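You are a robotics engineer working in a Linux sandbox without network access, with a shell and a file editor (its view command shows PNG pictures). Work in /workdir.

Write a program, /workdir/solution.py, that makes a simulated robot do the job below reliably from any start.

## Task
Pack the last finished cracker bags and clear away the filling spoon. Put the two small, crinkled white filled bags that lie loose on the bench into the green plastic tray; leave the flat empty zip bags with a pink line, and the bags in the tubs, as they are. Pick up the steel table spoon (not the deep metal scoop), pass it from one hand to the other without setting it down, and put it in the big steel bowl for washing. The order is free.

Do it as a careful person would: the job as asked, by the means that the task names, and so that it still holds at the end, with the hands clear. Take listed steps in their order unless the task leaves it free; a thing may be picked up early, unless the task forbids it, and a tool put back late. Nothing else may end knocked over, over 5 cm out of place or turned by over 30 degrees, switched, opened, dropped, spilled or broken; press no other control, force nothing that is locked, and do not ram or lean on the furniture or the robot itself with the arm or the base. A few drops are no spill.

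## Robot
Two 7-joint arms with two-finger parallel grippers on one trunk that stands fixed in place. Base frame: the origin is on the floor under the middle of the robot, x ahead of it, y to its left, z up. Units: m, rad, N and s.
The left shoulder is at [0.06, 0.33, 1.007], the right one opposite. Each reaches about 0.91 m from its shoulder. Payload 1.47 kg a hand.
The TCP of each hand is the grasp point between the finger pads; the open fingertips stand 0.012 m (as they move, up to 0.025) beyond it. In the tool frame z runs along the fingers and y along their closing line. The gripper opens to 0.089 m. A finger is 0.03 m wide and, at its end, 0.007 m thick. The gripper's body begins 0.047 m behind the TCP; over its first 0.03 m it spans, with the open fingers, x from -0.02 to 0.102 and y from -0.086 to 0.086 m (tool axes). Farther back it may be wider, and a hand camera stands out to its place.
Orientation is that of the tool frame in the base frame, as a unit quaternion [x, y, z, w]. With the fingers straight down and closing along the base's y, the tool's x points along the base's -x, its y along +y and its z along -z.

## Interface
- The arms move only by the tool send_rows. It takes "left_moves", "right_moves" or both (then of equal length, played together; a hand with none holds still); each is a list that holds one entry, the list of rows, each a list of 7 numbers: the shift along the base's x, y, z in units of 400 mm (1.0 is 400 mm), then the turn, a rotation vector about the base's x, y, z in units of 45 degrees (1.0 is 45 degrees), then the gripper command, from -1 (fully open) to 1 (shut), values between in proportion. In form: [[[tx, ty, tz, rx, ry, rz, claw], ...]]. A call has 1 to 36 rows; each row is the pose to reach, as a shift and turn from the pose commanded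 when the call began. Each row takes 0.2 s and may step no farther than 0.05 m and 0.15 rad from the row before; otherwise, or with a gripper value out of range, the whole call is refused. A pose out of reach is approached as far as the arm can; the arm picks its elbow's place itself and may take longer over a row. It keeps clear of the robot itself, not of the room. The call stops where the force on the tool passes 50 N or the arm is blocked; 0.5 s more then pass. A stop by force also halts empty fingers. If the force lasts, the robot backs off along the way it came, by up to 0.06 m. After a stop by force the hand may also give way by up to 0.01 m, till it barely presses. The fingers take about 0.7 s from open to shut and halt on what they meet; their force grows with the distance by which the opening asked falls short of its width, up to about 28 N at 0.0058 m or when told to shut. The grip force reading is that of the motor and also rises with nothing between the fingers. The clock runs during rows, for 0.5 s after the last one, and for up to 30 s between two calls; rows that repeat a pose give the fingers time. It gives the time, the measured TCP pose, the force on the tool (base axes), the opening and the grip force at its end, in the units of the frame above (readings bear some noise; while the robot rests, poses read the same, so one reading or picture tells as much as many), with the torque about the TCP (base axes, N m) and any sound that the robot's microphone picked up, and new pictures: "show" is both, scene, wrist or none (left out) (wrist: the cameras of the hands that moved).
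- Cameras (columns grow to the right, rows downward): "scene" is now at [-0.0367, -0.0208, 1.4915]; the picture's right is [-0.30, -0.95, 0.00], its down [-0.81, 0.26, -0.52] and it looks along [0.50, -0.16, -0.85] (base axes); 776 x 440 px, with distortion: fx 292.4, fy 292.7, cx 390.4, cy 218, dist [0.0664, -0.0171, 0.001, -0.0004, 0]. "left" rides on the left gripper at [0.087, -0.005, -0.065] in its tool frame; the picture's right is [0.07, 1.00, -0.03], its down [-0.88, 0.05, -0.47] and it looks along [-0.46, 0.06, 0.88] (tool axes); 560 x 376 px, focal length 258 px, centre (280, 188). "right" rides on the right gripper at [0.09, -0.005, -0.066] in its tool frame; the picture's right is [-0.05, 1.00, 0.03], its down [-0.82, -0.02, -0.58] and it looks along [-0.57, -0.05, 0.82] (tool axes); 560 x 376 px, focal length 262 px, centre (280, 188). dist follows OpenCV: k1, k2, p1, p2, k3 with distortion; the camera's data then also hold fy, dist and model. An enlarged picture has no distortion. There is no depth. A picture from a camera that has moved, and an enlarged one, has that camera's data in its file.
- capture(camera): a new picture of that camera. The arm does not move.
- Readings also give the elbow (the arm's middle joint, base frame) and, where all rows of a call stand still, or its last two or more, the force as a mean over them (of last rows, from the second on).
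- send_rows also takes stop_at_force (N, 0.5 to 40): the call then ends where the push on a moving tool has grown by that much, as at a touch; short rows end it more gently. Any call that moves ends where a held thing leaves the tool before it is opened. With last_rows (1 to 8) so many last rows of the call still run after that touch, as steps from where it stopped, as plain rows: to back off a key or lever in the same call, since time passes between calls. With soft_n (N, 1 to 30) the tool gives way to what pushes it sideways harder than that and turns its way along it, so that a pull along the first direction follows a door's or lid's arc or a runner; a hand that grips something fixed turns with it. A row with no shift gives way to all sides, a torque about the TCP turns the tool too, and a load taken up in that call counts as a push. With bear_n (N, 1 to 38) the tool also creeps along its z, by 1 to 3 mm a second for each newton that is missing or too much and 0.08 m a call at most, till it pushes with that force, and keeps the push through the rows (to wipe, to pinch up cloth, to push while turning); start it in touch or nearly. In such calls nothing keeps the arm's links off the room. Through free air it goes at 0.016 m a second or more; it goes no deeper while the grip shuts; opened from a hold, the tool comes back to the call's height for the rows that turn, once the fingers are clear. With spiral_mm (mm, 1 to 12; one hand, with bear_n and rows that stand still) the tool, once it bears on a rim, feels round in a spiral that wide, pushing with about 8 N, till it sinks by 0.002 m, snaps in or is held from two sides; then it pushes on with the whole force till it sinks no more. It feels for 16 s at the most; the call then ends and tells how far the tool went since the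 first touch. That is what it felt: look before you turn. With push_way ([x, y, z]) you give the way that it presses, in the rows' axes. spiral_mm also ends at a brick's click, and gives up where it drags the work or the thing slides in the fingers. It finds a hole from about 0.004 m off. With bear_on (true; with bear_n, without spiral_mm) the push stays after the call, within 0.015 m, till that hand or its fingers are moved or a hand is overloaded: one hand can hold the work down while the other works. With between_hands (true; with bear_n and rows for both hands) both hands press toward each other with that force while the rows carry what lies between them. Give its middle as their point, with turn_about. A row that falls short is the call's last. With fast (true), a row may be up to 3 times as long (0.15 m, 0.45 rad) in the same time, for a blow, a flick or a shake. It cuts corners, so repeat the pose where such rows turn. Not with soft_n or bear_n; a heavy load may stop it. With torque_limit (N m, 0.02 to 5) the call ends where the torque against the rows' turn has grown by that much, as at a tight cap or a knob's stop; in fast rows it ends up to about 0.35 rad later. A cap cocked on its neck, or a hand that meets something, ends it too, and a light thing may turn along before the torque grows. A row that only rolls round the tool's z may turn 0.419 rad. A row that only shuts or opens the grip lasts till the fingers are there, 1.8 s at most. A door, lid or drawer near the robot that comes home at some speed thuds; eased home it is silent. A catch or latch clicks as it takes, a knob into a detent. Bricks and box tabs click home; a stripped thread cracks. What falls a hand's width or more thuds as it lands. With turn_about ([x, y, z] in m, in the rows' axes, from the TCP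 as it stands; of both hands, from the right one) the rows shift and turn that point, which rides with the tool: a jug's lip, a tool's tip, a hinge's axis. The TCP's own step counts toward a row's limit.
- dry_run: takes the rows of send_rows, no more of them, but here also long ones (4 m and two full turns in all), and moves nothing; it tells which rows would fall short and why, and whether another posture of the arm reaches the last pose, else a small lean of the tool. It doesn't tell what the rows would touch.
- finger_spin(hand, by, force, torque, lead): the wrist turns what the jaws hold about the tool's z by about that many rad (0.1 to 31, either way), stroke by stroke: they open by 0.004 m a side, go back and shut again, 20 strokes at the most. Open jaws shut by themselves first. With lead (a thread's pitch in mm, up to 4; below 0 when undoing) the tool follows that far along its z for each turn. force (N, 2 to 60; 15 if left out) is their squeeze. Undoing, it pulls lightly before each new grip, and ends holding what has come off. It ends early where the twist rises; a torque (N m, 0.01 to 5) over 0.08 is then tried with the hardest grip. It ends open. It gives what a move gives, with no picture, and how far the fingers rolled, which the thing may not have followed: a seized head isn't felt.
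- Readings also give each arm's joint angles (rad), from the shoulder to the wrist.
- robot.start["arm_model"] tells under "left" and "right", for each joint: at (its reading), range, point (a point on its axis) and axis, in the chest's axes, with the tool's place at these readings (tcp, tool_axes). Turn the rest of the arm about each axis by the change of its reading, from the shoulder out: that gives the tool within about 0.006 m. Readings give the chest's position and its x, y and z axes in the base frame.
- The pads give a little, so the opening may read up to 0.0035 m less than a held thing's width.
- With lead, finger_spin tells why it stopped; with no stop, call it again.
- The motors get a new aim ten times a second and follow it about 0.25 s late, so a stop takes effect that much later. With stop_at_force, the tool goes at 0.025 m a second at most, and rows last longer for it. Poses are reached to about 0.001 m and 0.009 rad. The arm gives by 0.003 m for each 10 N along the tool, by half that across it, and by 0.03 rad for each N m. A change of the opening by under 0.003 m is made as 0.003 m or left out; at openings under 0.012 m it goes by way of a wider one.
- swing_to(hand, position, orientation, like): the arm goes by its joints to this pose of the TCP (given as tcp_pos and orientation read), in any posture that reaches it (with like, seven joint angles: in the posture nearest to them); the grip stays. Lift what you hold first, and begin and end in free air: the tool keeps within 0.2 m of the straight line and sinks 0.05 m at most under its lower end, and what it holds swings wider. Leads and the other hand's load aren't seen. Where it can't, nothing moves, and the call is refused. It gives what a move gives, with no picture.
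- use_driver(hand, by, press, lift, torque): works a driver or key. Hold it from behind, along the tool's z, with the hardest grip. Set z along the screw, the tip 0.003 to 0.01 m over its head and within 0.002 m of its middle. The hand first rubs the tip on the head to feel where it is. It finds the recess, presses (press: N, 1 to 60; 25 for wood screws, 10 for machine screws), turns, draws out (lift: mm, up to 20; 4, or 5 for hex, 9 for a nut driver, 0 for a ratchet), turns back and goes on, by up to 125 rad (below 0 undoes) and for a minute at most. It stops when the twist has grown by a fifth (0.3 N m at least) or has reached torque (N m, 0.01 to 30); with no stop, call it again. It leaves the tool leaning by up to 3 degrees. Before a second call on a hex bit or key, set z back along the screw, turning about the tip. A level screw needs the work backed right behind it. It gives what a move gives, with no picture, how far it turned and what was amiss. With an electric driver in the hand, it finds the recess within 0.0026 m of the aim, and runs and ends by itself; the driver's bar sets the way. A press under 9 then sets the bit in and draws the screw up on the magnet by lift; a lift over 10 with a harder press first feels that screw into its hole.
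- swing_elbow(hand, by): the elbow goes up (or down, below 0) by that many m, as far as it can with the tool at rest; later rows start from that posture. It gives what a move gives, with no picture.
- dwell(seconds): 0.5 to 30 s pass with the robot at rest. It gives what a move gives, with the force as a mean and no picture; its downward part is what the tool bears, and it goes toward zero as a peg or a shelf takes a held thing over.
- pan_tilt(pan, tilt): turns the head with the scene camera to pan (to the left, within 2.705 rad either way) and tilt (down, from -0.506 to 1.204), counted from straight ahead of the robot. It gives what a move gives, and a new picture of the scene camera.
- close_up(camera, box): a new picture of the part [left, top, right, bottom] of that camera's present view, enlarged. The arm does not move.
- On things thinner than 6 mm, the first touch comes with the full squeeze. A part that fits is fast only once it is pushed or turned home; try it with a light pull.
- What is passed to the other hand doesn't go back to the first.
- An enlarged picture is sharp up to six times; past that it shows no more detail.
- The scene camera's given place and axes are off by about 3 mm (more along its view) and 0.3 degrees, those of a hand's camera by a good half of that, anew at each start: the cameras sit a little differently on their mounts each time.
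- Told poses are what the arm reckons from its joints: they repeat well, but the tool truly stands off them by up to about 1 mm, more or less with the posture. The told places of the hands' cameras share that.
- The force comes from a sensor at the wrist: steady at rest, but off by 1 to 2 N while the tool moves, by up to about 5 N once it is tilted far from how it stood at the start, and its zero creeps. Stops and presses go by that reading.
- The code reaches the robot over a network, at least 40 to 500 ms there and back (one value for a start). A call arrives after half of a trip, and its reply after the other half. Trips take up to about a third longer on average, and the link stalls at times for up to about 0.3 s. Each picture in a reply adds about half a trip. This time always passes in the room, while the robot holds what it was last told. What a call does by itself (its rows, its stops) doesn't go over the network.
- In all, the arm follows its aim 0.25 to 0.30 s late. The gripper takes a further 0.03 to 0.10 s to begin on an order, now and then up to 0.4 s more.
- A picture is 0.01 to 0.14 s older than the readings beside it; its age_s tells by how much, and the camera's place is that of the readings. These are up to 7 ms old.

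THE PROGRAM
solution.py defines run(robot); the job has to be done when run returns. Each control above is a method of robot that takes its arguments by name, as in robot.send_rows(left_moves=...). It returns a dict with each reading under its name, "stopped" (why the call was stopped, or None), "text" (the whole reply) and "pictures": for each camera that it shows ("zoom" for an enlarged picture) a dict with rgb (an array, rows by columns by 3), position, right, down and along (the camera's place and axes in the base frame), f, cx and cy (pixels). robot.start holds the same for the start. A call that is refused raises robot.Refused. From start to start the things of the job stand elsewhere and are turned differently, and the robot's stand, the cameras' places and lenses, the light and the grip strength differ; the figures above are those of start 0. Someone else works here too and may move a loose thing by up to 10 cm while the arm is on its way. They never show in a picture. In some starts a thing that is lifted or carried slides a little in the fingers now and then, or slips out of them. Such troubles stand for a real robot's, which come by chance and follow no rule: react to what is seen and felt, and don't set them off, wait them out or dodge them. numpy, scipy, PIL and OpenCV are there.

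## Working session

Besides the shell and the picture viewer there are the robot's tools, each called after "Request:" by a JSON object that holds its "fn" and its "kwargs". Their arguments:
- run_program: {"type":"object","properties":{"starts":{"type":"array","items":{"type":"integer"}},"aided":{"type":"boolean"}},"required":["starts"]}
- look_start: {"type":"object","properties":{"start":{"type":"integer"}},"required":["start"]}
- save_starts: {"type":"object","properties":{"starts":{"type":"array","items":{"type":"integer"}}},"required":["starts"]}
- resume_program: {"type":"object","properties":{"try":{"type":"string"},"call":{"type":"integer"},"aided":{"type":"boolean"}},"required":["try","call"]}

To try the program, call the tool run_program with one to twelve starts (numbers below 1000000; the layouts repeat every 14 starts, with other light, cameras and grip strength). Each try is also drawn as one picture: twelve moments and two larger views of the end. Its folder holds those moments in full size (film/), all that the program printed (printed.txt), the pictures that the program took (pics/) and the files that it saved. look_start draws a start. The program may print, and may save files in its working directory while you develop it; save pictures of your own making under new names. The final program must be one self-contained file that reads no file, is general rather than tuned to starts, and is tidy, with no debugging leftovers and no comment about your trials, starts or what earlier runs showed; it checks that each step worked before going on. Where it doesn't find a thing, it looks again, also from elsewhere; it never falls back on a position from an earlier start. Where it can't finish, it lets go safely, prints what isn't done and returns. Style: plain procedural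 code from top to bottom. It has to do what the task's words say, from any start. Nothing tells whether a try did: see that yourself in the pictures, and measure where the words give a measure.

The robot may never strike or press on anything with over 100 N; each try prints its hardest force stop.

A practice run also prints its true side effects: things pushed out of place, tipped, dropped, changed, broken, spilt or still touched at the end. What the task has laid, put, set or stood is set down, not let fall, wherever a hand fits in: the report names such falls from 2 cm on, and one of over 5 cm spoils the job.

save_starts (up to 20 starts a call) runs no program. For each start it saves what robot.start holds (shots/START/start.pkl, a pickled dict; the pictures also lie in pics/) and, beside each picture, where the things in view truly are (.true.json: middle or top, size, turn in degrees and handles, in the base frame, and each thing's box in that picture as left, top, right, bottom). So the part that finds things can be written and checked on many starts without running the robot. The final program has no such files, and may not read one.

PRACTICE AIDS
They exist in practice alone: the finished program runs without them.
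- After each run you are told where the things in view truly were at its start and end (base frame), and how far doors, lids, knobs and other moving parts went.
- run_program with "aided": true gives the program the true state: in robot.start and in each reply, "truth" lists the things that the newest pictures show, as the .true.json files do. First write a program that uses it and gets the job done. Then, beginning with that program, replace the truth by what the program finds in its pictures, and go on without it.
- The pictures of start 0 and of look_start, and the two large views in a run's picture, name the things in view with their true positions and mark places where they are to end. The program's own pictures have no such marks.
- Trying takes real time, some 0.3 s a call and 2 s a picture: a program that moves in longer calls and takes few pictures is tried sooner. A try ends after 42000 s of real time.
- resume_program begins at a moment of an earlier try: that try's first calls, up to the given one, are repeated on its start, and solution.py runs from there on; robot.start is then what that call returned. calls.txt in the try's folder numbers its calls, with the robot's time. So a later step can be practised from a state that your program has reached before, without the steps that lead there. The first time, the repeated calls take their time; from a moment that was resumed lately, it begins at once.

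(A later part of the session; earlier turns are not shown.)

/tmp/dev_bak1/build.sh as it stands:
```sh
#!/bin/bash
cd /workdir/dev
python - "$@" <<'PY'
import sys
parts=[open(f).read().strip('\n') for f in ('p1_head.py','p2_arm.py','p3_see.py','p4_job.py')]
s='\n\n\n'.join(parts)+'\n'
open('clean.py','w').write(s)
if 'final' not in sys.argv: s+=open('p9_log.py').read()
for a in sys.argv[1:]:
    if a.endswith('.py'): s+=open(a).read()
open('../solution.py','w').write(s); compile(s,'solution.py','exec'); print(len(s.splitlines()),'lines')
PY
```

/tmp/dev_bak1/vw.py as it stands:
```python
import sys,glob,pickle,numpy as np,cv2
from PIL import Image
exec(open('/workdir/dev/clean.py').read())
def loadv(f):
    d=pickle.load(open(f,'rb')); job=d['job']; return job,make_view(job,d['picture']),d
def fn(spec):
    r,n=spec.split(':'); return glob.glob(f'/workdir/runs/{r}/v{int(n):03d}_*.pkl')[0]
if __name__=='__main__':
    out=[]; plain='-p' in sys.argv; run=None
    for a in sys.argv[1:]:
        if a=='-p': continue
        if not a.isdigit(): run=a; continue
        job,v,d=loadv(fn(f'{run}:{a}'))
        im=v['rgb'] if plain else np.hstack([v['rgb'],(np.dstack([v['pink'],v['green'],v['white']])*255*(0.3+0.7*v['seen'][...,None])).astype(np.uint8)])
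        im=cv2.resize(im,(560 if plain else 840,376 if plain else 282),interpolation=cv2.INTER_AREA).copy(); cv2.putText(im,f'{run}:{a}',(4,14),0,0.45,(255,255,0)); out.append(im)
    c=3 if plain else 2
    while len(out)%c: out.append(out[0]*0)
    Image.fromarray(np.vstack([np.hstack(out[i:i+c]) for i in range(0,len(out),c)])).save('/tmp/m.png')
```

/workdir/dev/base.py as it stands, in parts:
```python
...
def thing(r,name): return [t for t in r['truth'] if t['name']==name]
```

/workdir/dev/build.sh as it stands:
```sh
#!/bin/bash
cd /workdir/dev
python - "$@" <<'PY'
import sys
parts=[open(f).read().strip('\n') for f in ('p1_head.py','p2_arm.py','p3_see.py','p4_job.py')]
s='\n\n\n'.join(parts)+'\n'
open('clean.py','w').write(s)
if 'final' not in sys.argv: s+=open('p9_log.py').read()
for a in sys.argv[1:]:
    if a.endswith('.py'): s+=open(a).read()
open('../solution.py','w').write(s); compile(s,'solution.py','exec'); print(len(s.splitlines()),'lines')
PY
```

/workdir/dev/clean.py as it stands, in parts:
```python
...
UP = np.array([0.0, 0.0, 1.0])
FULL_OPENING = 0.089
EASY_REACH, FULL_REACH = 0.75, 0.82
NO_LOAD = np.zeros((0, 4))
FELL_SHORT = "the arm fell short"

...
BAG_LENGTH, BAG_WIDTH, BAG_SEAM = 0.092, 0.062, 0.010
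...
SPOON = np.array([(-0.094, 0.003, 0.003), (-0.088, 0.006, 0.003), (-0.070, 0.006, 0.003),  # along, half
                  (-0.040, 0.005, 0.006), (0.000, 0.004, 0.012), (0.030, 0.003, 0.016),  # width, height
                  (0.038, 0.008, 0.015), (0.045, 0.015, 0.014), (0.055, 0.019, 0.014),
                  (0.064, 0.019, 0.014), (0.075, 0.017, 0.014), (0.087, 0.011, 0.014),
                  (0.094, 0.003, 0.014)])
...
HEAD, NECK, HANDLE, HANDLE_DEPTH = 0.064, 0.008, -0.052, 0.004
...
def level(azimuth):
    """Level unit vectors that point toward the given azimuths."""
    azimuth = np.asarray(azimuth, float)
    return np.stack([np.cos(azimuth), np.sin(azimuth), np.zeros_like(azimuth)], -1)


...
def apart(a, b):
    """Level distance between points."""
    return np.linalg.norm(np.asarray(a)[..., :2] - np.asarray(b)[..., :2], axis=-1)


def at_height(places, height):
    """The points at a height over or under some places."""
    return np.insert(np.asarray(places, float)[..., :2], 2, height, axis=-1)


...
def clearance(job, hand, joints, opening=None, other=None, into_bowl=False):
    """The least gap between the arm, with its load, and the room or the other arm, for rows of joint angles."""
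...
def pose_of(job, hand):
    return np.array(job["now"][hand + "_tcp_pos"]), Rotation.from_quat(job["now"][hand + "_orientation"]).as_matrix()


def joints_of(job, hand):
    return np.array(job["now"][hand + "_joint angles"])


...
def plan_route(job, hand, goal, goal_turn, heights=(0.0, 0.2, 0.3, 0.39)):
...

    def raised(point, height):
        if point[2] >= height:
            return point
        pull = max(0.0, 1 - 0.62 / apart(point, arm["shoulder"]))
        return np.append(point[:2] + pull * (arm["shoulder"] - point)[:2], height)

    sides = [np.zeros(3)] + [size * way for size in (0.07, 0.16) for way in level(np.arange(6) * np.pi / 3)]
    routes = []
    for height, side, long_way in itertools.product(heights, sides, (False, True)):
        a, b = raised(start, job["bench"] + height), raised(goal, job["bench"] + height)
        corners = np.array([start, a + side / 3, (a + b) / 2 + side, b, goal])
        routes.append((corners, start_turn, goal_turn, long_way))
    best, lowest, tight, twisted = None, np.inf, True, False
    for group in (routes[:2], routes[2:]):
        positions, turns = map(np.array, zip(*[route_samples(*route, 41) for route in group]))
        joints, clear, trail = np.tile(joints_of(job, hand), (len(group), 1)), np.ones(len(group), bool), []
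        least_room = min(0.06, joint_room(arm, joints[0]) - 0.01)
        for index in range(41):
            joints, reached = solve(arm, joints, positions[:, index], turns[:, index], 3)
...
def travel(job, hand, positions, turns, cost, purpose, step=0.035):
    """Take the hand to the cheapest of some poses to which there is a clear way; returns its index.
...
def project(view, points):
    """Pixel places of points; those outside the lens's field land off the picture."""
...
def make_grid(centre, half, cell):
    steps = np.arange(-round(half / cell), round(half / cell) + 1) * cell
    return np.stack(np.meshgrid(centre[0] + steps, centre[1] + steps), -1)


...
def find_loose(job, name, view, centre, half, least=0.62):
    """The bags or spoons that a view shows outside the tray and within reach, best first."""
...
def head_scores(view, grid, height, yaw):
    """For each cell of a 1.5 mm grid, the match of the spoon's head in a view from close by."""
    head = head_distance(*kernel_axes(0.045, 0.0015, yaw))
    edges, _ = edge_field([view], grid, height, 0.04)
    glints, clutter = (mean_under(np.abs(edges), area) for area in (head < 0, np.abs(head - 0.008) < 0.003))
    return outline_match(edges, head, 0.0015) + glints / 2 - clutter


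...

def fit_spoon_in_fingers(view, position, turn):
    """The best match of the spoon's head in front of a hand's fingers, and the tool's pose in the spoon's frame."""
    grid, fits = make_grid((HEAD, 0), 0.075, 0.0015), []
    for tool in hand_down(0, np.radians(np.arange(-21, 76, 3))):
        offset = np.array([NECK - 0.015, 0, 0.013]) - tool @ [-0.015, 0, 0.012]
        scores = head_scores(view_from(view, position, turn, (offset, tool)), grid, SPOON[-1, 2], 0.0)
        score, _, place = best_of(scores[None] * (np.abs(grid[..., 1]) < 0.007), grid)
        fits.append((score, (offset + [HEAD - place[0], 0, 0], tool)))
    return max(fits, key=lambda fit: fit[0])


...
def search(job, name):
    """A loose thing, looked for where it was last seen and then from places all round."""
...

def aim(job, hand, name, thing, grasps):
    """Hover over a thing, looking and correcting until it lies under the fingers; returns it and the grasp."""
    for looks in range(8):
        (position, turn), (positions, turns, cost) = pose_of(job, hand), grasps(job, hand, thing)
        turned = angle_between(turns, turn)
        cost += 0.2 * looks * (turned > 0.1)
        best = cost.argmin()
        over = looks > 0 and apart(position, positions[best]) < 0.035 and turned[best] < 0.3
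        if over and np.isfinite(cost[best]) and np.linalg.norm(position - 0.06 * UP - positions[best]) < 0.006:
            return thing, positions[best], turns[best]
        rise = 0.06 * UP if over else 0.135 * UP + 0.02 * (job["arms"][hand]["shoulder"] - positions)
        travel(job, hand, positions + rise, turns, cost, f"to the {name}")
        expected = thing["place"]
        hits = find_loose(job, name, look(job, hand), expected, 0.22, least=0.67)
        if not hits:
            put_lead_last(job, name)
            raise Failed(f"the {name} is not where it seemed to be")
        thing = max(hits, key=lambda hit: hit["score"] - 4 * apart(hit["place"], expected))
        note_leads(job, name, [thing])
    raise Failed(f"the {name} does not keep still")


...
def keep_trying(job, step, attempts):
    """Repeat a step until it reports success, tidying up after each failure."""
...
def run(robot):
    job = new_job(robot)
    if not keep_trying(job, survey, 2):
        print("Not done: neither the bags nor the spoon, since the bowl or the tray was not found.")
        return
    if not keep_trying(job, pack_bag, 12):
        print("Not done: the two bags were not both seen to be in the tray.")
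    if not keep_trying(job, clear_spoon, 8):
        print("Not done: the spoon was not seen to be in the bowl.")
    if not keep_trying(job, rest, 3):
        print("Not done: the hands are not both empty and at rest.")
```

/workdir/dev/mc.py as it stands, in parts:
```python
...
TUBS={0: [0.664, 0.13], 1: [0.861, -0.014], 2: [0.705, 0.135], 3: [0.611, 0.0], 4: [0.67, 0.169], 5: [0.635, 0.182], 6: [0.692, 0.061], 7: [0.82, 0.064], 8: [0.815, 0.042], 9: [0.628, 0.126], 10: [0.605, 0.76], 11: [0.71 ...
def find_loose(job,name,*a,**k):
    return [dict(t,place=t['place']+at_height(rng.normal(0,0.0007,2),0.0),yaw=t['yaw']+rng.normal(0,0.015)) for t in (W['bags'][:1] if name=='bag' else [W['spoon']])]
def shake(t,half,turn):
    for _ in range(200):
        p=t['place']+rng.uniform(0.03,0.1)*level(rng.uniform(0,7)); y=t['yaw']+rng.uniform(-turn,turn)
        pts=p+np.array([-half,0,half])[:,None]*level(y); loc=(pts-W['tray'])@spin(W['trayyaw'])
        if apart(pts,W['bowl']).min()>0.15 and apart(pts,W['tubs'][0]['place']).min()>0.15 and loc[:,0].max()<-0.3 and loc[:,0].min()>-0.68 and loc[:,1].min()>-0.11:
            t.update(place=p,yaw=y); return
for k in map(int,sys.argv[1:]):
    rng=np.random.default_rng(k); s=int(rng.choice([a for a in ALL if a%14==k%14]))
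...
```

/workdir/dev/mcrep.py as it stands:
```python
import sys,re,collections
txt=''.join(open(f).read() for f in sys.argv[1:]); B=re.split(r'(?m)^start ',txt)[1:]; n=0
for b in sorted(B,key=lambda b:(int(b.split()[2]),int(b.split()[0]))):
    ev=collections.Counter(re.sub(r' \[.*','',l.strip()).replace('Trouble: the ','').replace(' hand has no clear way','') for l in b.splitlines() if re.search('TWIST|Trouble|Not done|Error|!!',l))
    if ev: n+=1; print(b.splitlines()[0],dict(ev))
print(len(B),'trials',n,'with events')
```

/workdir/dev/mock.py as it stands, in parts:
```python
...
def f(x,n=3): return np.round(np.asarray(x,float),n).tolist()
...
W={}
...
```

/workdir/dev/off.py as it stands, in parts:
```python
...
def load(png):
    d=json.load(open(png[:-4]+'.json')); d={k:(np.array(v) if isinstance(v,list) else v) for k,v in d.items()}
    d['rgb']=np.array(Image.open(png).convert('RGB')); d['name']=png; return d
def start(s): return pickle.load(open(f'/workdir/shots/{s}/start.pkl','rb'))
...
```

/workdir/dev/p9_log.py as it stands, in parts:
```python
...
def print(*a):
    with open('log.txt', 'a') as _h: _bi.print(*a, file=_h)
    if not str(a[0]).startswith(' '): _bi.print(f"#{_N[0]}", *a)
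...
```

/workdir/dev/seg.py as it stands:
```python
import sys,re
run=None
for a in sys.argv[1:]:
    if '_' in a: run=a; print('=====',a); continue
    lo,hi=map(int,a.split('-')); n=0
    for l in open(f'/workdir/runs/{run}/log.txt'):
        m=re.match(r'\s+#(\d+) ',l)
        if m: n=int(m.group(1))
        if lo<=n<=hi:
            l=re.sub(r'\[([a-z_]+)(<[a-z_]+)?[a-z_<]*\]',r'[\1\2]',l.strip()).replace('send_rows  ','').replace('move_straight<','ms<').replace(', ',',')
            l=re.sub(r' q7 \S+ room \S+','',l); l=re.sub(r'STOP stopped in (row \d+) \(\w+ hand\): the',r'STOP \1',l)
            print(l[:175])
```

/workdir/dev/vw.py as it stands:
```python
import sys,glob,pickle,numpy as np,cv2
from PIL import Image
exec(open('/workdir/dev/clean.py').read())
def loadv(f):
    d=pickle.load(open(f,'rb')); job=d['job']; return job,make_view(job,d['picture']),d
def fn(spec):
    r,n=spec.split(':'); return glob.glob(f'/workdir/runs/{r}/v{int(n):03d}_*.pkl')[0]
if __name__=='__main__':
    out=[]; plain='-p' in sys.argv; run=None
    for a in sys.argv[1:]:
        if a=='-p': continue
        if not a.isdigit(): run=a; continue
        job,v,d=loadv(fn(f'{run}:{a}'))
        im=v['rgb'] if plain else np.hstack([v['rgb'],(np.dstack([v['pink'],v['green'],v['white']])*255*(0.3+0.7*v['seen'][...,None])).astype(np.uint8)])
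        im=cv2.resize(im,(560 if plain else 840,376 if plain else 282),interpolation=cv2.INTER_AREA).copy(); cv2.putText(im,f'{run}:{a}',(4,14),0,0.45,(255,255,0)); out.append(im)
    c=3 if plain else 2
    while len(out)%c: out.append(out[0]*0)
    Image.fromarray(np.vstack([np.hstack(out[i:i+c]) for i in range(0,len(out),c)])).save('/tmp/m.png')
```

```bash
cd /workdir/dev; export OMP_NUM_THREADS=1 OPENBLAS_NUM_THREADS=1; python - <<'E'
def rep(f,a,b):
    s=open(f).read(); assert s.count(a)==1,(f,a); open(f,'w').write(s.replace(a,b))
rep('p2_arm.py',"""    routes = []
    for height""","""    slant, routes = 0.3 * (clearance(job, hand, joints_of(job, hand)[None])[0] < 0.03), []
    for height""")
rep('p2_arm.py',"a + side / 3,","a + slant * side,")
rep('p1_head.py',"""EASY_REACH, FULL_REACH = 0.75, 0.82
""","""EASY_REACH, FULL_REACH = 0.75, 0.82
VIEW_EDGE = 0.065  # a hand's camera surely sees this far along the tool's x
""")
rep('p4_job.py','''def aim(job, hand, name, thing, grasps):
''','''def keep_in_view(name, thing, positions, turns):
    """Tool positions, moved toward the camera's side as far as it takes to get all of a thing into the picture."""
    half_length, ahead = {"bag": BAG_LENGTH / 2, "spoon": SPOON[-1, 0]}[name], at_height(turns[:, :, 0], 0.0)
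    beyond = ((thing["place"] + half_length * ahead - positions) * turns[:, :, 0]).sum(1) - VIEW_EDGE
    return positions + np.maximum(beyond, 0)[:, None] * ahead


def aim(job, hand, name, thing, grasps):
''')
rep('p4_job.py','''        over = looks > 0 and apart(position, positions[best]) < 0.035 and turned[best] < 0.3
        if over and np.isfinite(cost[best]) and np.linalg.norm(position - 0.06 * UP - positions[best]) < 0.006:
            return thing, positions[best], turns[best]
        rise = 0.06 * UP if over else 0.135 * UP + 0.02 * (job["arms"][hand]["shoulder"] - positions)
        travel(job, hand, positions + rise, turns, cost, f"to the {name}")
''','''        low, high = (keep_in_view(name, thing, positions + rise, turns)
                     for rise in (0.06 * UP, 0.135 * UP + 0.02 * (job["arms"][hand]["shoulder"] - positions)))
        over = looks > 0 and apart(position, [low[best], high[best]]).min() < 0.03 and turned[best] < 0.3
        if over and np.isfinite(cost[best]) and np.linalg.norm(position - low[best]) < 0.006:
            return thing, positions[best], turns[best]
        travel(job, hand, low if over else high, turns, cost, f"to the {name}")
''')
rep('p4_job.py',"keep_trying(job, clear_spoon, 8)","keep_trying(job, clear_spoon, 12)")
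E
./build.sh; cp clean.py /tmp/v4.py; awk 'length>120{print FILENAME": "FNR}' clean.py
python - <<'E'
s=open('mc.py').read()
if 'CUT' not in s:
    s=s.replace("""def find_loose(job,name,*a,**k):
""","""def find_loose(job,name,*a,**k):
    fr=sys._getframe(1)
    if fr.f_code.co_name=='aim':
        h=fr.f_locals['hand']; t=W['bags'][0] if name=='bag' else W['spoon']; p,R=pose_of(job,h); st=job['robot'].start; R0=Rotation.from_quat(st[h+'_orientation']).as_matrix()
        ends=t['place']+0.012*UP+np.array([-1,1])[:,None]*(0.046 if name=='bag' else 0.094)*level(t['yaw'])
        pic=st['pictures'][h]; px=project({'fy':pic['f'],'dist':np.zeros(5),**pic},(ends-p)@R@R0.T+st[h+'_tcp_pos'])
        if (px<0).any() or (px>[560,376]).any(): print('   !! CUT',name,f(px,0))
        if fr.f_locals['looks']>3: print('   !! many looks',name)
""")
    open('mc.py','w').write(s)
E
(SRC=/tmp/v4.py nohup python mc.py 88 104 $(seq 400 2 623) > /tmp/mc4a.txt 2>&1 &) ; (SRC=/tmp/v4.py nohup python mc.py $(seq 401 2 623) > /tmp/mc4b.txt 2>&1 &) ; sleep 45; cat /tmp/mc4?.txt | cut -c1-160; python - <<'E'
import glob,os,pickle,numpy as np
from scipy.spatial.transform import Rotation
o=[]
for d in glob.glob('../shots/*'):
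    st=pickle.load(open(d+'/start.pkl','rb')); s=int(os.path.basename(d))
    h='left' if s%14 in (10,11) else 'right'
    R=Rotation.from_quat(st[h+'_orientation']).as_matrix(); p=st['pictures'][h]
    lens=(np.array(p['position'])-st[h+'_tcp_pos'])@R; top=(np.array(p['along'])-np.array(p['down'])*p['cy']/p['f'])@R
    o.append((round(float(lens[0]+(0.147-lens[2])*top[0]/top[2]),3),s,s%14))
print(sorted(o)[:12])
E
```

```text
1527 lines
start 88 layout 4 spun 2
  grasp lean 0 gap 0.033 q6 0.71
  bag right tray local [-0.062, -0.048] yaw 0 lean 24
  grasp lean 0 gap 0.02 q6 0.43
  bag right tray local [-0.092, 0.048] yaw 0 lean 24
  grasp lean 30 gap 0.029 q6 0.6
  handover right n 1107 cost 3.23 at [0.406, -0.04, 0.882] h 0.158 lean 62 giver z [-0.0, 0.0, -1.0] taker z [0.0, -0.53, -0.85] 1.1s
  bowl left tool z [-0.09, -0.54, -0.84] spoon centre h 0.061 ends [0.018, 0.101, 0.097] [-0.009, -0.052, 0.022] gap [0.003]
  rows 646 min gap -0.022 ['clear_spoon', 'fetch_spoon', 'hand_over', 'let_go', 'set_grip', 'set_grip'] 9.1s
start 104 layout 6 spoon 2
  grasp lean 0 gap 0.037 q6 0.35
  bag right tray local [-0.091, -0.048] yaw 0 lean 12
  grasp lean 0 gap 0.037 q6 0.48
  bag right tray local [-0.091, 0.048] yaw 0 lean 12
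  grasp lean 15 gap 0.031 q6 0.5
  handover right n 1959 cost 2.13 at [0.386, -0.24, 0.809] h 0.098 lean 47 giver z [-0.0, 0.0, -1.0] taker z [-0.34, -0.41, -0.85] 1.3s
  bowl left tool z [-0.15, -0.27, -0.95] spoon centre h 0.061 ends [0.051, 0.089, 0.097] [-0.026, -0.046, 0.022] gap [0.014]
  rows 639 min gap -0.022 ['clear_spoon', 'fetch_spoon', 'hand_over', 'let_go', 'set_grip', 'set_grip'] 9.0s
start 400 layout 8 spoon 2
  grasp lean 0 gap 0.037 q6 0.55
  bag right tray local [0.0, -0.048] yaw 0 lean 0
  grasp lean 0 gap 0.037 q6 0.76
  bag right tray local [-0.09, 0.048] yaw 0 lean 0
  grasp lean 0 gap 0.029 q6 0.53
  handover right n 2126 cost 1.63 at [0.463, -0.02, 0.822] h 0.097 lean 32 giver z [-0.0, -0.0, -1.0] taker z [0.0, -0.53, -0.85] 1.2s
  bowl left tool z [0.03, -0.17, -0.98] spoon centre h 0.063 ends [-0.017, 0.096, 0.089] [0.011, -0.065, 0.033] gap [0.02]
  rows 663 min gap -0.022 ['clear_spoon', 'fetch_spoon', 'hand_over', 'let_go', 'set_grip', 'set_grip'] 8.1s
start 402 layout 10 spoon 2
  grasp lean 0 gap 0.037 q6 0.55
  bag left tray local [-0.0, -0.048] yaw 180 lean 0
  grasp lean 0 gap 0.037 q6 0.37
  bag left tray local [0.0, 0.048] yaw 180 lean 0
  grasp lean 0 gap 0.029 q6 0.51
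  handover left n 1839 cost 3.57 at [0.355, 0.411, 0.886] h 0.157 lean 32 giver z [0.0, 0.0, -1.0] taker z [-0.18, 0.5, -0.85] 1.1s
  trip to [0.431, 0.264, 0.829] tcp [[0.258, 1.01, 0.925], [0.257, 1.01, 0.925], [0.185, 0.692, 0.925], [0.431, 0.376, 0.925], [0.431, 0.376, 0.925]] turn 120
  bowl right tool z [0.27, 0.1, -0.96] spoon centre h 0.057 ends [-0.095, -0.034, 0.073] [0.064, 0.023, 0.037] gap [0.01]
  rows 885 min gap -0.022 ['clear_spoon', 'fetch_spoon', 'hand_over', 'let_go', 'set_grip', 'set_grip'] 8.7s
start 404 layout 12 spoon 2
  grasp lean 0 gap 0.037 q6 0.63
  bag right tray local [-0.061, -0.048] yaw 0 lean 12
  grasp lean 0 gap 0.037 q6 0.51
  bag right tray local [-0.091, 0.048] yaw 0 lean 12
  grasp lean 15 gap 0.031 q6 0.54
  handover right n 1277 cost 2.48 at [0.363, -0.104, 0.811] h 0.098 lean 47 giver z [-0.0, 0.0, -1.0] taker z [-0.18, -0.5, -0.85] 1.0s
  bowl left tool z [-0.15, -0.27, -0.95] spoon centre h 0.061 ends [0.051, 0.089, 0.097] [-0.026, -0.046, 0.022] gap [0.014]
  rows 711 min gap -0.022 ['clear_spoon', 'fetch_spoon', 'hand_over', 'let_go', 'set_grip', 'set_grip'] 8.4s
start 406 layout 0 spoon 2
start 401 layout 9 spun 2
  grasp lean 0 gap 0.015 q6 0.41
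  bag right tray local [-0.061, -0.048] yaw 0 lean 12
  grasp lean 0 gap 0.01 q6 0.62
  bag right tray local [-0.091, 0.048] yaw 0 lean 12
  grasp lean 0 gap 0.029 q6 0.3
  handover right n 1057 cost 2.02 at [0.438, -0.108, 0.805] h 0.094 lean 32 giver z [-0.22, 0.13, -0.97] taker z [0.25, -0.15, -0.96] 1.0s
  bowl left tool z [0.09, 0.15, -0.98] spoon centre h 0.063 ends [-0.049, -0.084, 0.089] [0.033, 0.057, 0.033] gap [0.02]
  rows 652 min gap -0.022 ['clear_spoon', 'fetch_spoon', 'hand_over', 'let_go', 'set_grip', 'set_grip'] 9.1s
start 403 layout 11 spun 2
  grasp lean 0 gap 0.025 q6 0.49
  bag left tray local [0.0, -0.048] yaw 0 lean 0
  grasp lean 0 gap 0.012 q6 0.52
  bag left tray local [-0.0, 0.048] yaw 0 lean 0
  grasp lean 0 gap 0.029 q6 0.36
  handover left n 2161 cost 2.28 at [0.381, 0.402, 0.827] h 0.097 lean 32 giver z [0.0, 0.0, -1.0] taker z [-0.18, 0.5, -0.85] 1.1s
  trip to [0.471, 0.236, 0.83] tcp [[0.357, 0.898, 0.926], [0.357, 0.898, 0.926], [0.255, 0.623, 0.926], [0.473, 0.348, 0.926], [0.473, 0.348, 0.926]] turn 90
  bowl right tool z [0.27, 0.1, -0.96] spoon centre h 0.057 ends [-0.095, -0.034, 0.073] [0.064, 0.023, 0.037] gap [0.01]
  rows 854 min gap -0.022 ['clear_spoon', 'fetch_spoon', 'hand_over', 'let_go', 'set_grip', 'set_grip'] 9.6s
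start 405 layout 13 spoon 2
  grasp lean 15 gap 0.035 q6 0.7
  bag right tray local [-0.062, -0.048] yaw 0 lean 24
  grasp lean 15 gap 0.041 q6 1.09
  bag right tray local [-0.062, 0.047] yaw 30 lean 36
  grasp lean 0 gap 0.029 q6 0.68
  handover right n 1408 cost 1.55 at [0.62, 0.025, 0.81] h 0.097 lean 32 giver z [-0.0, -0.0, -1.0] taker z [0.0, -0.53, -0.85] 0.7s
  bowl left tool z [0.13, -0.11, -0.98] spoon centre h 0.063 ends [-0.074, 0.062, 0.089] [0.05, -0.042, 0.033] gap [0.02]
  rows 678 min gap -0.022 ['clear_spoon', 'fetch_spoon', 'hand_over', 'let_go', 'set_grip', 'set_grip'] 6.5s
start 407 layout 1 spoon 2
  grasp lean 0 gap 0.015 q6 0.8
  bag right tray local [-0.061, -0.048] yaw 0 lean 12
  grasp lean 0 gap 0.037 q6 0.81
  bag right tray local [-0.061, 0.047] yaw 30 lean 24
  grasp lean 0 gap 0.029 q6 0.61
  handover right n 1945 cost 1.65 at [0.552, -0.045, 0.813] h 0.097 lean 32 giver z [-0.0, -0.0, -1.0] taker z [0.0, -0.53, -0.85] 1.2s
  bowl left tool z [0.09, -0.15, -0.98] spoon centre h 0.063 ends [-0.049, 0.084, 0.089] [0.033, -0.057, 0.033] gap [0.02]
  rows 662 min gap -0.022 ['clear_spoon', 'fetch_spoon', 'hand_over', 'let_go', 'set_grip', 'set_grip'] 8.1s
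start 409 layout 3 spoon 2
  grasp lean 0 gap 0.037 q6 0.48
  bag right tray local [-0.062, 0.048] yaw 0 lean 24
  grasp lean 0 gap 0.037 q6 0.35
  bag right tray local [-0.092, -0.048] yaw 0 lean 24
  grasp lean 0 gap 0.029 q6 0.35
  handover right n 1064 cost 1.75 at [0.422, -0.199, 0.821] h 0.094 lean 32 giver z [-0.22, 0.13, -0.97] taker z [0.25, -0.15, -0.96] 1.1s
  bowl left tool z [0.16, 0.06, -0.98] spoon centre h 0.063 ends [-0.091, -0.033, 0.089] [0.062, 0.023, 0.033] gap [0.02]
  rows 631 min gap -0.022 ['clear_spoon', 'fetch_spoon', 'hand_over', 'let_go', 'set_grip', 'set_grip'] 8.2s
start 411 layout 5 spoon 2
[(0.071, 31023, 13), (0.071, 31028, 4), (0.072, 31037, 13), (0.072, 420005, 5), (0.072, 420024, 10), (0.075, 21, 7), (0.075, 31036, 12), (0.075, 850023, 13), (0.076, 850005, 9), (0.076, 850033, 9), (0.078, 9, 9), (0.079, 10, 10)]
```

Request:
{"fn": "run_program", "kwargs": {"starts": [280003,280005,31023,31028,420024,31036,850005,21]}}

```text
start 280003: the program ran to its end; ended at 303 s after 112 calls; force stops 0; side effects: none; picture: runs/042_start280003/film.png
truly, at the start (base frame, m): fresh cracker bag middle [0.364, -0.172, 0.737], turned 52.0 degrees; green tray top [0.933, -0.309, 0.731], turned -177.0 degrees; fresh cracker bag middle [0.483, -0.198, 0.737], turned 85.0 degrees; spoon middle [0.352, -0.273, 0.736], turned 9.0 degrees; mixing bowl top [0.347, 0.083, 0.731], turned 99.0 degrees; mixed cracker bag middle [0.536, 0.056, 0.915], turned -115.0 degrees; mixed cracker bag middle [0.552, -0.074, 0.88], turned -45.0 degrees; mixed cracker bag middle [0.578, 0.051, 0.921], turned -176.0 degrees; mixed cracker bag middle [0.511, -0.009, 0.893], turned -81.0 degrees; mixed cracker bag middle [0.568, -0.038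, 0.924], turned 150.0 degrees; mixed cracker bag middle [0.569, -0.006, 0.915], turned -95.0 degrees; mixed cracker bag middle [0.616, -0.09, 0.907], turned 56.0 degrees; mixed cracker bag middle [0.579, -0.001, 0.896], turned 148.0 degrees; mixed cracker bag middle [0.527, 0.05, 0.858], turned -128.0 degrees; mixed cracker bag middle [0.543, 0.024, 0.867], turned -83.0 degrees; mixed cracker bag middle [0.635, -0.098, 0.867], turned -167.0 degrees
truly, at the end (base frame, m): fresh cracker bag middle [0.876, -0.359, 0.739]; green tray top [0.933, -0.309, 0.731], turned -177.0 degrees; fresh cracker bag middle [0.872, -0.269, 0.74]; spoon middle [0.33, 0.069, 0.777], turned 16.0 degrees; mixing bowl top [0.348, 0.083, 0.731], turned 99.0 degrees
#71 Trouble: the spoon is no longer between the fingers.
#112 cpu 59.1

start 280005: the program ran to its end; ended at 271 s after 95 calls; force stops 0; side effects: none; picture: runs/042_start280005/film.png
truly, at the start (base frame, m): fresh cracker bag middle [0.368, -0.048, 0.726], turned 135.0 degrees; green tray top [0.893, -0.125, 0.72], turned 0.0 degrees; fresh cracker bag middle [0.524, -0.03, 0.726], turned 90.0 degrees; spoon middle [0.392, -0.13, 0.725], turned 11.0 degrees; mixing bowl top [0.36, 0.207, 0.72], turned -5.0 degrees; mixed cracker bag middle [0.554, 0.228, 0.904], turned -109.0 degrees; mixed cracker bag middle [0.536, 0.161, 0.881], turned -76.0 degrees; mixed cracker bag middle [0.593, 0.169, 0.904], turned -90.0 degrees; mixed cracker bag middle [0.597, 0.227, 0.91], turned -170.0 degrees; mixed cracker bag middle [0.595, 0.137, 0.913], turned 155.0 degrees; mixed cracker bag middle [0.546, 0.221, 0.847], turned -122.0 degrees; mixed cracker bag middle [0.564, 0.197, 0.856],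 turned -78.0 degrees; mixed cracker bag middle [0.602, 0.175, 0.885], turned 153.0 degrees; mixed cracker bag middle [0.622, 0.272, 0.883], turned -166.0 degrees; mixed cracker bag middle [0.644, 0.149, 0.902], turned 4.0 degrees; mixed cracker bag middle [0.582, 0.1, 0.869], turned -40.0 degrees
truly, at the end (base frame, m): fresh cracker bag middle [0.805, -0.171, 0.728]; green tray top [0.893, -0.125, 0.72], turned 0.0 degrees; fresh cracker bag middle [0.834, -0.08, 0.729]; spoon middle [0.375, 0.229, 0.764], turned -125.0 degrees; mixing bowl top [0.36, 0.207, 0.72], turned -5.0 degrees; mixed cracker bag middle [0.554, 0.228, 0.904], turned -109.0 degrees; pink bowl middle [0.611, 0.535, 0.776], turned 60.0 degrees; mixed cracker bag middle [0.597, 0.227, 0.91], turned -170.0 degrees
#95 cpu 52.2

start 31023: the program ran to its end; ended at 271 s after 92 calls; force stops 0; side effects: none; picture: runs/042_start31023/film.png
truly, at the start (base frame, m): fresh cracker bag middle [0.656, 0.099, 0.723], turned -76.0 degrees; green tray top [0.928, -0.373, 0.717], turned 142.0 degrees; fresh cracker bag middle [0.719, 0.0, 0.723], turned 43.0 degrees; spoon middle [0.51, 0.068, 0.722], turned -46.0 degrees
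truly, at the end (base frame, m): fresh cracker bag middle [0.847, -0.368, 0.726]; green tray top [0.928, -0.373, 0.717], turned 142.0 degrees; fresh cracker bag middle [0.906, -0.292, 0.726]; spoon middle [0.791, 0.306, 0.762], turned -48.0 degrees; mixing bowl top [0.801, 0.296, 0.717], turned 36.0 degrees
#92 cpu 50.5

start 31028: the program ran to its end; ended at 292 s after 101 calls; force stops 0; side effects: none; picture: runs/042_start31028/film.png
truly, at the start (base frame, m): fresh cracker bag middle [0.338, -0.017, 0.733], turned -60.0 degrees; green tray top [0.911, -0.127, 0.727], turned -5.0 degrees; fresh cracker bag middle [0.558, -0.033, 0.733], turned 89.0 degrees; spoon middle [0.42, -0.106, 0.732], turned -180.0 degrees; mixing bowl top [0.393, 0.199, 0.727], turned 4.0 degrees; mixed cracker bag middle [0.593, 0.224, 0.911], turned -111.0 degrees; mixed cracker bag middle [0.573, 0.157, 0.888], turned -77.0 degrees; mixed cracker bag middle [0.631, 0.164, 0.911], turned -91.0 degrees; mixed cracker bag middle [0.631, 0.132, 0.92], turned 154.0 degrees; mixed cracker bag middle [0.635, 0.222, 0.917], turned -172.0 degrees; mixed cracker bag middle [0.585, 0.217, 0.854], turned -124.0 degrees; mixed cracker bag middle [0.602, 0.193, 0.863], turned -79.0 degrees; mixed cracker bag middle [0.64, 0.17, 0.892], turned 152.0 degrees; steel mixing bowl middle [0.393, 0.199, 0.785], turned 4.0 degrees; mixed cracker bag middle [0.618, 0.096, 0.876], turned -41.0 degrees; mixed cracker bag middle [0.625, 0.177, 0.843], turned 177.0 degrees
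truly, at the end (base frame, m): fresh cracker bag middle [0.849, -0.17, 0.736]; green tray top [0.911, -0.127, 0.727], turned -5.0 degrees; fresh cracker bag middle [0.824, -0.072, 0.736]; spoon middle [0.406, 0.182, 0.771], turned 123.0 degrees; mixing bowl top [0.391, 0.204, 0.727], turned 4.0 degrees; kitchen scale tare button middle [0.509, 0.499, 0.742], slid to -0.0 (shut 0.0, open 0.002); pink bowl middle [0.625, 0.498, 0.783], turned -25.0 degrees
truly, parts that move: kitchen scale tare button slides from 0 (shut) to 2 (open) mm: -0 at the start, -0 to -0 on the way, -0 at the end
#101 cpu 53.1

start 420024: the program ran to its end; ended at 319 s after 120 calls; force stops 0; side effects: none; picture: runs/042_start420024/film.png
truly, at the start (base frame, m): fresh cracker bag middle [0.228, 0.648, 0.739], turned 93.0 degrees; green tray top [0.581, 0.376, 0.733], turned -41.0 degrees; fresh cracker bag middle [0.368, 0.693, 0.739], turned 72.0 degrees; spoon middle [0.178, 0.83, 0.738], turned 47.0 degrees
truly, at the end (base frame, m): fresh cracker bag middle [0.549, 0.338, 0.742]; green tray top [0.581, 0.376, 0.733], turned -41.0 degrees; fresh cracker bag middle [0.615, 0.412, 0.742]; spoon middle [0.453, 0.977, 0.778], turned 137.0 degrees; mixing bowl top [0.442, 0.987, 0.733], turned -25.0 degrees; mixed cracker bag middle [0.552, 0.681, 0.909], turned 20.0 degrees; mixed cracker bag middle [0.563, 0.663, 0.87], turned 157.0 degrees; mixed cracker bag middle [0.544, 0.751, 0.927], turned 114.0 degrees; mixed cracker bag middle [0.511, 0.732, 0.882], turned -81.0 degrees; mixed cracker bag middle [0.589, 0.728, 0.916], turned -37.0 degrees; mixed cracker bag middle [0.632, 0.656, 0.913], turned 19.0 degrees; mixed cracker bag middle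 [0.619, 0.705, 0.926], turned 103.0 degrees; mixed cracker bag middle [0.564, 0.777, 0.917], turned -131.0 degrees; mixed cracker bag middle [0.516, 0.808, 0.895], turned -117.0 degrees; mixed cracker bag middle [0.582, 0.707, 0.844], turned 41.0 degrees; mixed cracker bag middle [0.656, 0.747, 0.941], turned -42.0 degrees
#120 cpu 51.3

start 31036: the program ran to its end; ended at 283 s after 101 calls; force stops 0; side effects: none; picture: runs/042_start31036/film.png
truly, at the start (base frame, m): fresh cracker bag middle [0.388, 0.01, 0.723], turned 46.0 degrees; green tray top [0.862, -0.097, 0.717], turned 3.0 degrees; fresh cracker bag middle [0.512, -0.024, 0.723], turned 93.0 degrees; spoon middle [0.345, -0.147, 0.722], turned 168.0 degrees; mixing bowl top [0.332, 0.218, 0.717], turned 2.0 degrees; mixed cracker bag middle [0.528, 0.235, 0.902], turned -106.0 degrees; mixed cracker bag middle [0.513, 0.167, 0.879], turned -73.0 degrees; mixed cracker bag middle [0.57, 0.178, 0.902], turned -87.0 degrees; mixed cracker bag middle [0.571, 0.237, 0.907], turned -168.0 degrees; mixed cracker bag middle [0.574, 0.146, 0.911], turned 158.0 degrees; mixed cracker bag middle [0.579, 0.185, 0.882], turned 156.0 degrees; mixed cracker bag middle [0.54, 0.205, 0.853], turned -75.0 degrees; mixed cracker bag middle [0.521, 0.228, 0.845], turned -120.0 degrees; mixed cracker bag middle [0.594, 0.283, 0.88], turned -163.0 degrees; mixed cracker bag middle [0.622, 0.161, 0.9], turned 7.0 degrees; mixed cracker bag middle [0.657, 0.221, 0.925], turned 2.0 degrees
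truly, at the end (base frame, m): fresh cracker bag middle [0.764, -0.05, 0.726]; green tray top [0.862, -0.097, 0.717], turned 3.0 degrees; fresh cracker bag middle [0.8, -0.149, 0.726]; spoon middle [0.349, 0.232, 0.762], turned -137.0 degrees; mixing bowl top [0.332, 0.218, 0.717], turned 2.0 degrees; kitchen scale tare button middle [0.468, 0.467, 0.733], slid to -0.0 (shut 0.0, open 0.002); mixed cracker bag middle [0.528, 0.235, 0.902], turned -106.0 degrees; pink bowl middle [0.584, 0.478, 0.774], turned -19.0 degrees; mixed cracker bag middle [0.594, 0.283, 0.88], turned -163.0 degrees; mixed cracker bag middle [0.571, 0.237, 0.907], turned -168.0 degrees
truly, parts that move: kitchen scale tare button slides from 0 (shut) to 2 (open) mm: -0 at the start, -0 to -0 on the way, -0 at the end
#101 cpu 53.0

start 850005: the program ran to its end; ended at 262 s after 96 calls; force stops 0; side effects: none; picture: runs/042_start850005/film.png
truly, at the start (base frame, m): fresh cracker bag middle [0.382, -0.052, 0.721], turned 66.0 degrees; green tray top [0.878, -0.164, 0.715], turned 3.0 degrees; fresh cracker bag middle [0.528, -0.058, 0.721], turned -88.0 degrees; spoon middle [0.394, -0.193, 0.72], turned -14.0 degrees; mixing bowl top [0.355, 0.149, 0.715], turned -8.0 degrees; mixed cracker bag middle [0.55, 0.173, 0.899], turned -107.0 degrees; mixed cracker bag middle [0.534, 0.105, 0.877], turned -74.0 degrees; mixed cracker bag middle [0.591, 0.116, 0.899], turned -88.0 degrees; mixed cracker bag middle [0.594, 0.083, 0.909], turned 157.0 degrees; mixed cracker bag middle [0.592, 0.173, 0.905], turned -168.0 degrees; mixed cracker bag middle [0.561, 0.142, 0.851], turned -76.0 degrees; mixed cracker bag middle [0.542, 0.166, 0.842], turned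 -120.0 degrees; mixed cracker bag middle [0.6, 0.122, 0.88], turned 155.0 degrees; steel mixing bowl middle [0.355, 0.149, 0.774], turned -8.0 degrees; mixed cracker bag middle [0.582, 0.046, 0.864], turned -37.0 degrees; mixed cracker bag middle [0.546, 0.092, 0.812], turned -81.0 degrees
truly, at the end (base frame, m): fresh cracker bag middle [0.792, -0.213, 0.724]; green tray top [0.878, -0.164, 0.715], turned 3.0 degrees; fresh cracker bag middle [0.786, -0.117, 0.724]; spoon middle [0.341, 0.128, 0.759], turned 51.0 degrees; mixing bowl top [0.356, 0.15, 0.715], turned -8.0 degrees
#96 cpu 52.1

start 21: the program ran to its end; ended at 269 s after 101 calls; force stops 0; side effects: none; picture: runs/042_start21/film.png
truly, at the start (base frame, m): fresh cracker bag middle [0.487, 0.094, 0.721], turned 61.0 degrees; green tray top [0.885, -0.372, 0.715], turned -34.0 degrees; fresh cracker bag middle [0.611, 0.022, 0.721], turned -127.0 degrees; spoon middle [0.445, 0.01, 0.72], turned -24.0 degrees; mixing bowl top [0.653, 0.285, 0.715], turned -38.0 degrees; mixed cracker bag middle [0.739, 0.119, 0.877], turned -118.0 degrees; mixed cracker bag middle [0.767, 0.062, 0.909], turned 113.0 degrees; steel mixing bowl middle [0.653, 0.285, 0.774], turned -38.0 degrees; mixed cracker bag middle [0.787, 0.087, 0.899], turned -132.0 degrees; mixed cracker bag middle [0.733, 0.043, 0.864], turned -81.0 degrees; mixed cracker bag middle [0.797, 0.157, 0.9], turned -151.0 degrees
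truly, at the end (base frame, m): fresh cracker bag middle [0.871, -0.301, 0.724]; green tray top [0.885, -0.372, 0.715], turned -34.0 degrees; fresh cracker bag middle [0.812, -0.377, 0.723]; spoon middle [0.642, 0.302, 0.76], turned -58.0 degrees; mixing bowl top [0.653, 0.284, 0.715], turned -38.0 degrees
#101 cpu 51.9
```

```bash
cd /workdir/dev; export OMP_NUM_THREADS=1 OPENBLAS_NUM_THREADS=1; python mcrep.py /tmp/mc4?.txt; for r in ../runs/042_*; do echo $r $(grep "find_loose.*spoon" $r/log.txt | tail -4 | sed "s/.*'spoon', //" | cut -c1-40); done; python seg.py 042_start280003 62-76 | cut -c1-220; cat > /tmp/st.py <<'E'
import sys; sys.path.insert(0,'/workdir/dev')
from vw import *
import re,ast
for r in sorted(glob.glob('/workdir/runs/042*/log.txt')):
    L=open(r).read().splitlines()
    for i,l in enumerate(L):
        if 'capture' in l and '[look<pick_spoon' in l:
            n=int(re.search(r'#(\d+)',l).group(1)); job,v,d=loadv(fn(r.split('/')[3]+':%d'%n))
            h=[x for x in L[:i] if 'find_loose' in x][-1]; p,y,s=ast.literal_eval(h[h.index("('"):])[1][0]
            head=np.array([*p,0])+HEAD*level(np.radians(y)); grid=make_grid(head,0.06,0.0015)
            print(r.split('/')[3],n,round(float(head_scores(v,grid,job['bench']+0.014,np.radians(y))[apart(grid,head)<0.015].max()),2),[x.split(':')[1][:22] for x in L[i:] if 'fit_spoon' in x][:2])
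E
python /tmp/st.py; python vw.py -p 042_start280003 $(ls ../runs/042_start280003 | grep -o 'v0[67][0-9]' | cut -c2- | tail -7 | head -6)
```

```text
439 layout 5 spun 2 {'TWIST right to the spoon': 1}
527 layout 9 bag 2 {'right to the bag.': 12, 'TWIST right to a viewpoint': 1, 'Not done: the two bags were not both seen to be in the tray.': 1}
155 trials 2 with events
../runs/042_start21 []) [([0.445, 0.006], 337, 1.03)]) [([0.443, 0.011], 336, 1.38)]) [([0.444, 0.01], 336, 1.32)])
../runs/042_start280003 []) [([0.351, -0.199], 6, 1.08)]) [([0.358, -0.197], 12, 1.25)]) [([0.355, -0.199], 11, 1.19)])
../runs/042_start280005 []) [([0.392, -0.131], 13, 1.04)]) [([0.393, -0.129], 9, 1.22)]) [([0.393, -0.131], 11, 1.35)])
../runs/042_start31023 []) [([0.51, 0.066], 314, 1.09)]) [([0.514, 0.068], 314, 1.31)]) [([0.512, 0.069], 314, 1.31)])
../runs/042_start31028 [([0.421, -0.103], 182, 0.69)]) [([0.421, -0.104], 181, 1.17)]) [([0.419, -0.106], 181, 1.22)]) [([0.421, -0.106], 180, 1.25)])
../runs/042_start31036 []) [([0.347, -0.146], 167, 1.44)]) [([0.346, -0.148], 168, 1.4)]) [([0.346, -0.148], 168, 1.4)])
../runs/042_start420024 []) [([0.182, 0.833], 48, 0.89)]) [([0.179, 0.831], 47, 1.19)]) [([0.179, 0.83], 48, 0.84)])
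../runs/042_start850005 []) [([0.394, -0.193], 346, 1.22)]) [([0.394, -0.193], 346, 1.1)]) [([0.393, -0.193], 346, 1.24)])
===== 042_start280003
#62 t=179.7 [set_grip<pick_spoon] R rows 2 p[0.3525,-0.2588,1.0436] w0.0403 g0.0 F[-0.4,0.0,-0.2] gap 0.052
#63 t=183.1 [travel<aim] R rows 12 p[0.4151,-0.2628,0.8964] w0.0403 g0.0 F[-0.3,0.4,0.3] gap 0.092
#64 t=185.6 swing_to  [untwist<travel] right like [0.2,-0.1,0.0,2.3,0.0,1.2,0.0] elbow 1.299 -> 1.3029 tcp moved [0.0001,0.0006,0.0002] q [1.4,-0.2,-1.2,2.3,-0.2,1.2,0.2] -> [
#65 t=185.6 capture right [look<aim]
find_loose (1.3s): ('spoon',[([0.353,-0.274],8,1.41)])
#66 t=189.0 [travel<aim] R rows 3 p[0.3975,-0.268,0.8166] w0.0403 g0.0 F[0.4,-0.1,0.3] gap 0.091
#67 t=189.0 capture right [look<aim]
find_loose (1.4s): ('spoon',[([0.351,-0.275],9,1.4)])
#68 t=192.6 [ms<feel_bench] R rows 4 p[0.3647,-0.2733,0.7851] w0.0403 g0.0 F[0.0,-0.3,-0.4] gap 0.060
#69 t=195.9 [touch<feel_bench] R rows 20 p[0.3652,-0.2734,0.7537] w0.0403 g0.1 F[0.1,-0.1,0.7] gap 0.028 STOP row 13 force on the tool changed by as much as was asked; the com
lowest_fingertip (0.0s): 0.727
#70 t=197.0 [ms<feel_bench] R rows 1 p[0.3658,-0.2734,0.7562] w0.0403 g0.2 F[0.3,-0.2,0.3] gap 0.030
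#71 t=197.0 capture right [look<pick_spoon]
Trouble: the spoon is no longer between the fingers.
#72 t=199.7 [back_off<recover] R rows 6 p[0.384,-0.2706,0.8248] w0.0403 g0.1 F[0.3,-0.2,0.0] gap 0.099
#73 t=203.1 [travel<look_from_above] R rows 12 p[0.3514,-0.2673,1.0417] w0.0403 g0.0 F[-0.4,-0.1,-0.5] gap 0.049
#74 t=203.1 capture right [look<look_from_above]
find_loose (1.7s): ('spoon',[])
#75 t=208.2 [travel<look_from_above] R rows 9 p[0.2189,-0.0546,1.0421] w0.0403 g0.2 F[-0.2,0.3,0.2] gap 0.047
#76 t=210.2 swing_to  [untwist<travel] right like [1.4,-0.7,0.0,2.5,-0.5,1.3,1.5] elbow 1.2129 -> 1.2651 tcp moved [0.0004,0.0001,0.0] q [0.5,-0.9,0.7,2.6,0.1,1.1,1.0] -> [1.3
042_start21 78 0.74 [" (0.78, 'sag', 3, 'pin", " (0.72, 'sag', 3, 'pin"]
042_start280003 71 0.15 [" (0.8, 'sag', 0, 'pinc", " (0.7, 'sag', 0, 'pinc"]
042_start280003 92 0.68 [" (0.8, 'sag', 0, 'pinc", " (0.7, 'sag', 0, 'pinc"]
042_start280005 73 0.85 [" (0.89, 'sag', 0, 'pin", " (0.68, 'sag', 3, 'pin"]
042_start31023 71 0.73 [" (0.68, 'sag', 6, 'pin", " (0.75, 'sag', 6, 'pin"]
042_start31028 74 0.59 [" (0.62, 'sag', -3, 'pi", " (0.67, 'sag', 0, 'pin"]
042_start31036 77 0.76 [" (0.76, 'sag', 0, 'pin", " (0.67, 'sag', 0, 'pin"]
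042_start420024 75 0.58 [" (0.64, 'sag', 6, 'pin", " (0.48, 'sag', 6, 'pin"]
042_start850005 74 0.69 [" (0.69, 'sag', 0, 'pin", " (0.71, 'sag', 3, 'pin"]
```

View /tmp/m.png

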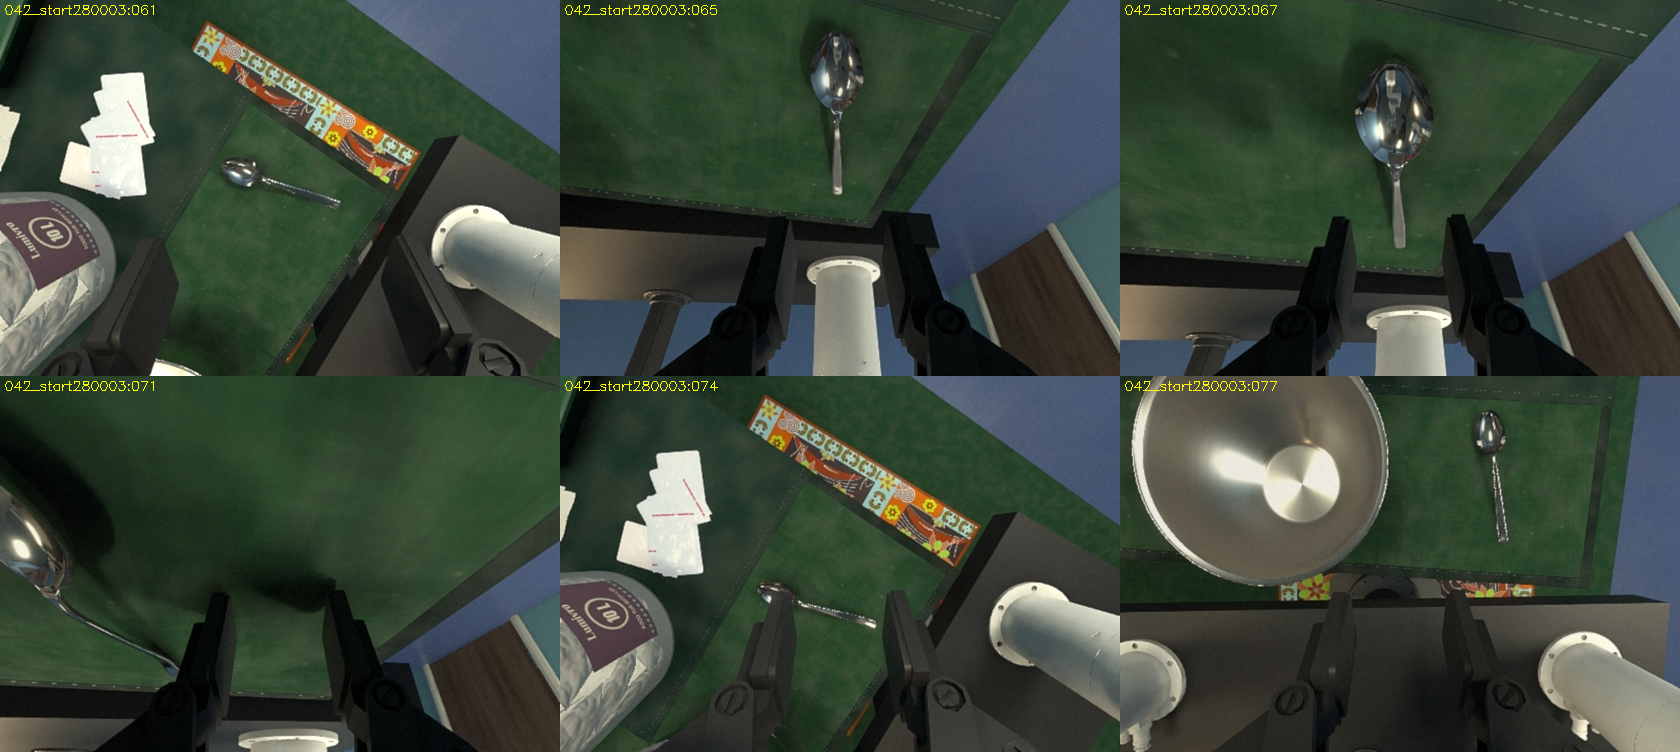

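```bash
cd /workdir/dev; ./build.sh final; cmp ../solution.py clean.py; for p in p1_head p2_arm p3_see p4_job; do cp $p.py bak/${p}_043.py; done; cp ../solution.py bak/solution_043.py; grep -n 'open(\|pickle\|import ' ../solution.py; awk 'length>120' ../solution.py | wc -l
```

```text
1465 lines
7:import contextlib
8:import itertools
10:import cv2
11:import numpy as np
12:from scipy.spatial.transform import Rotation
0
```

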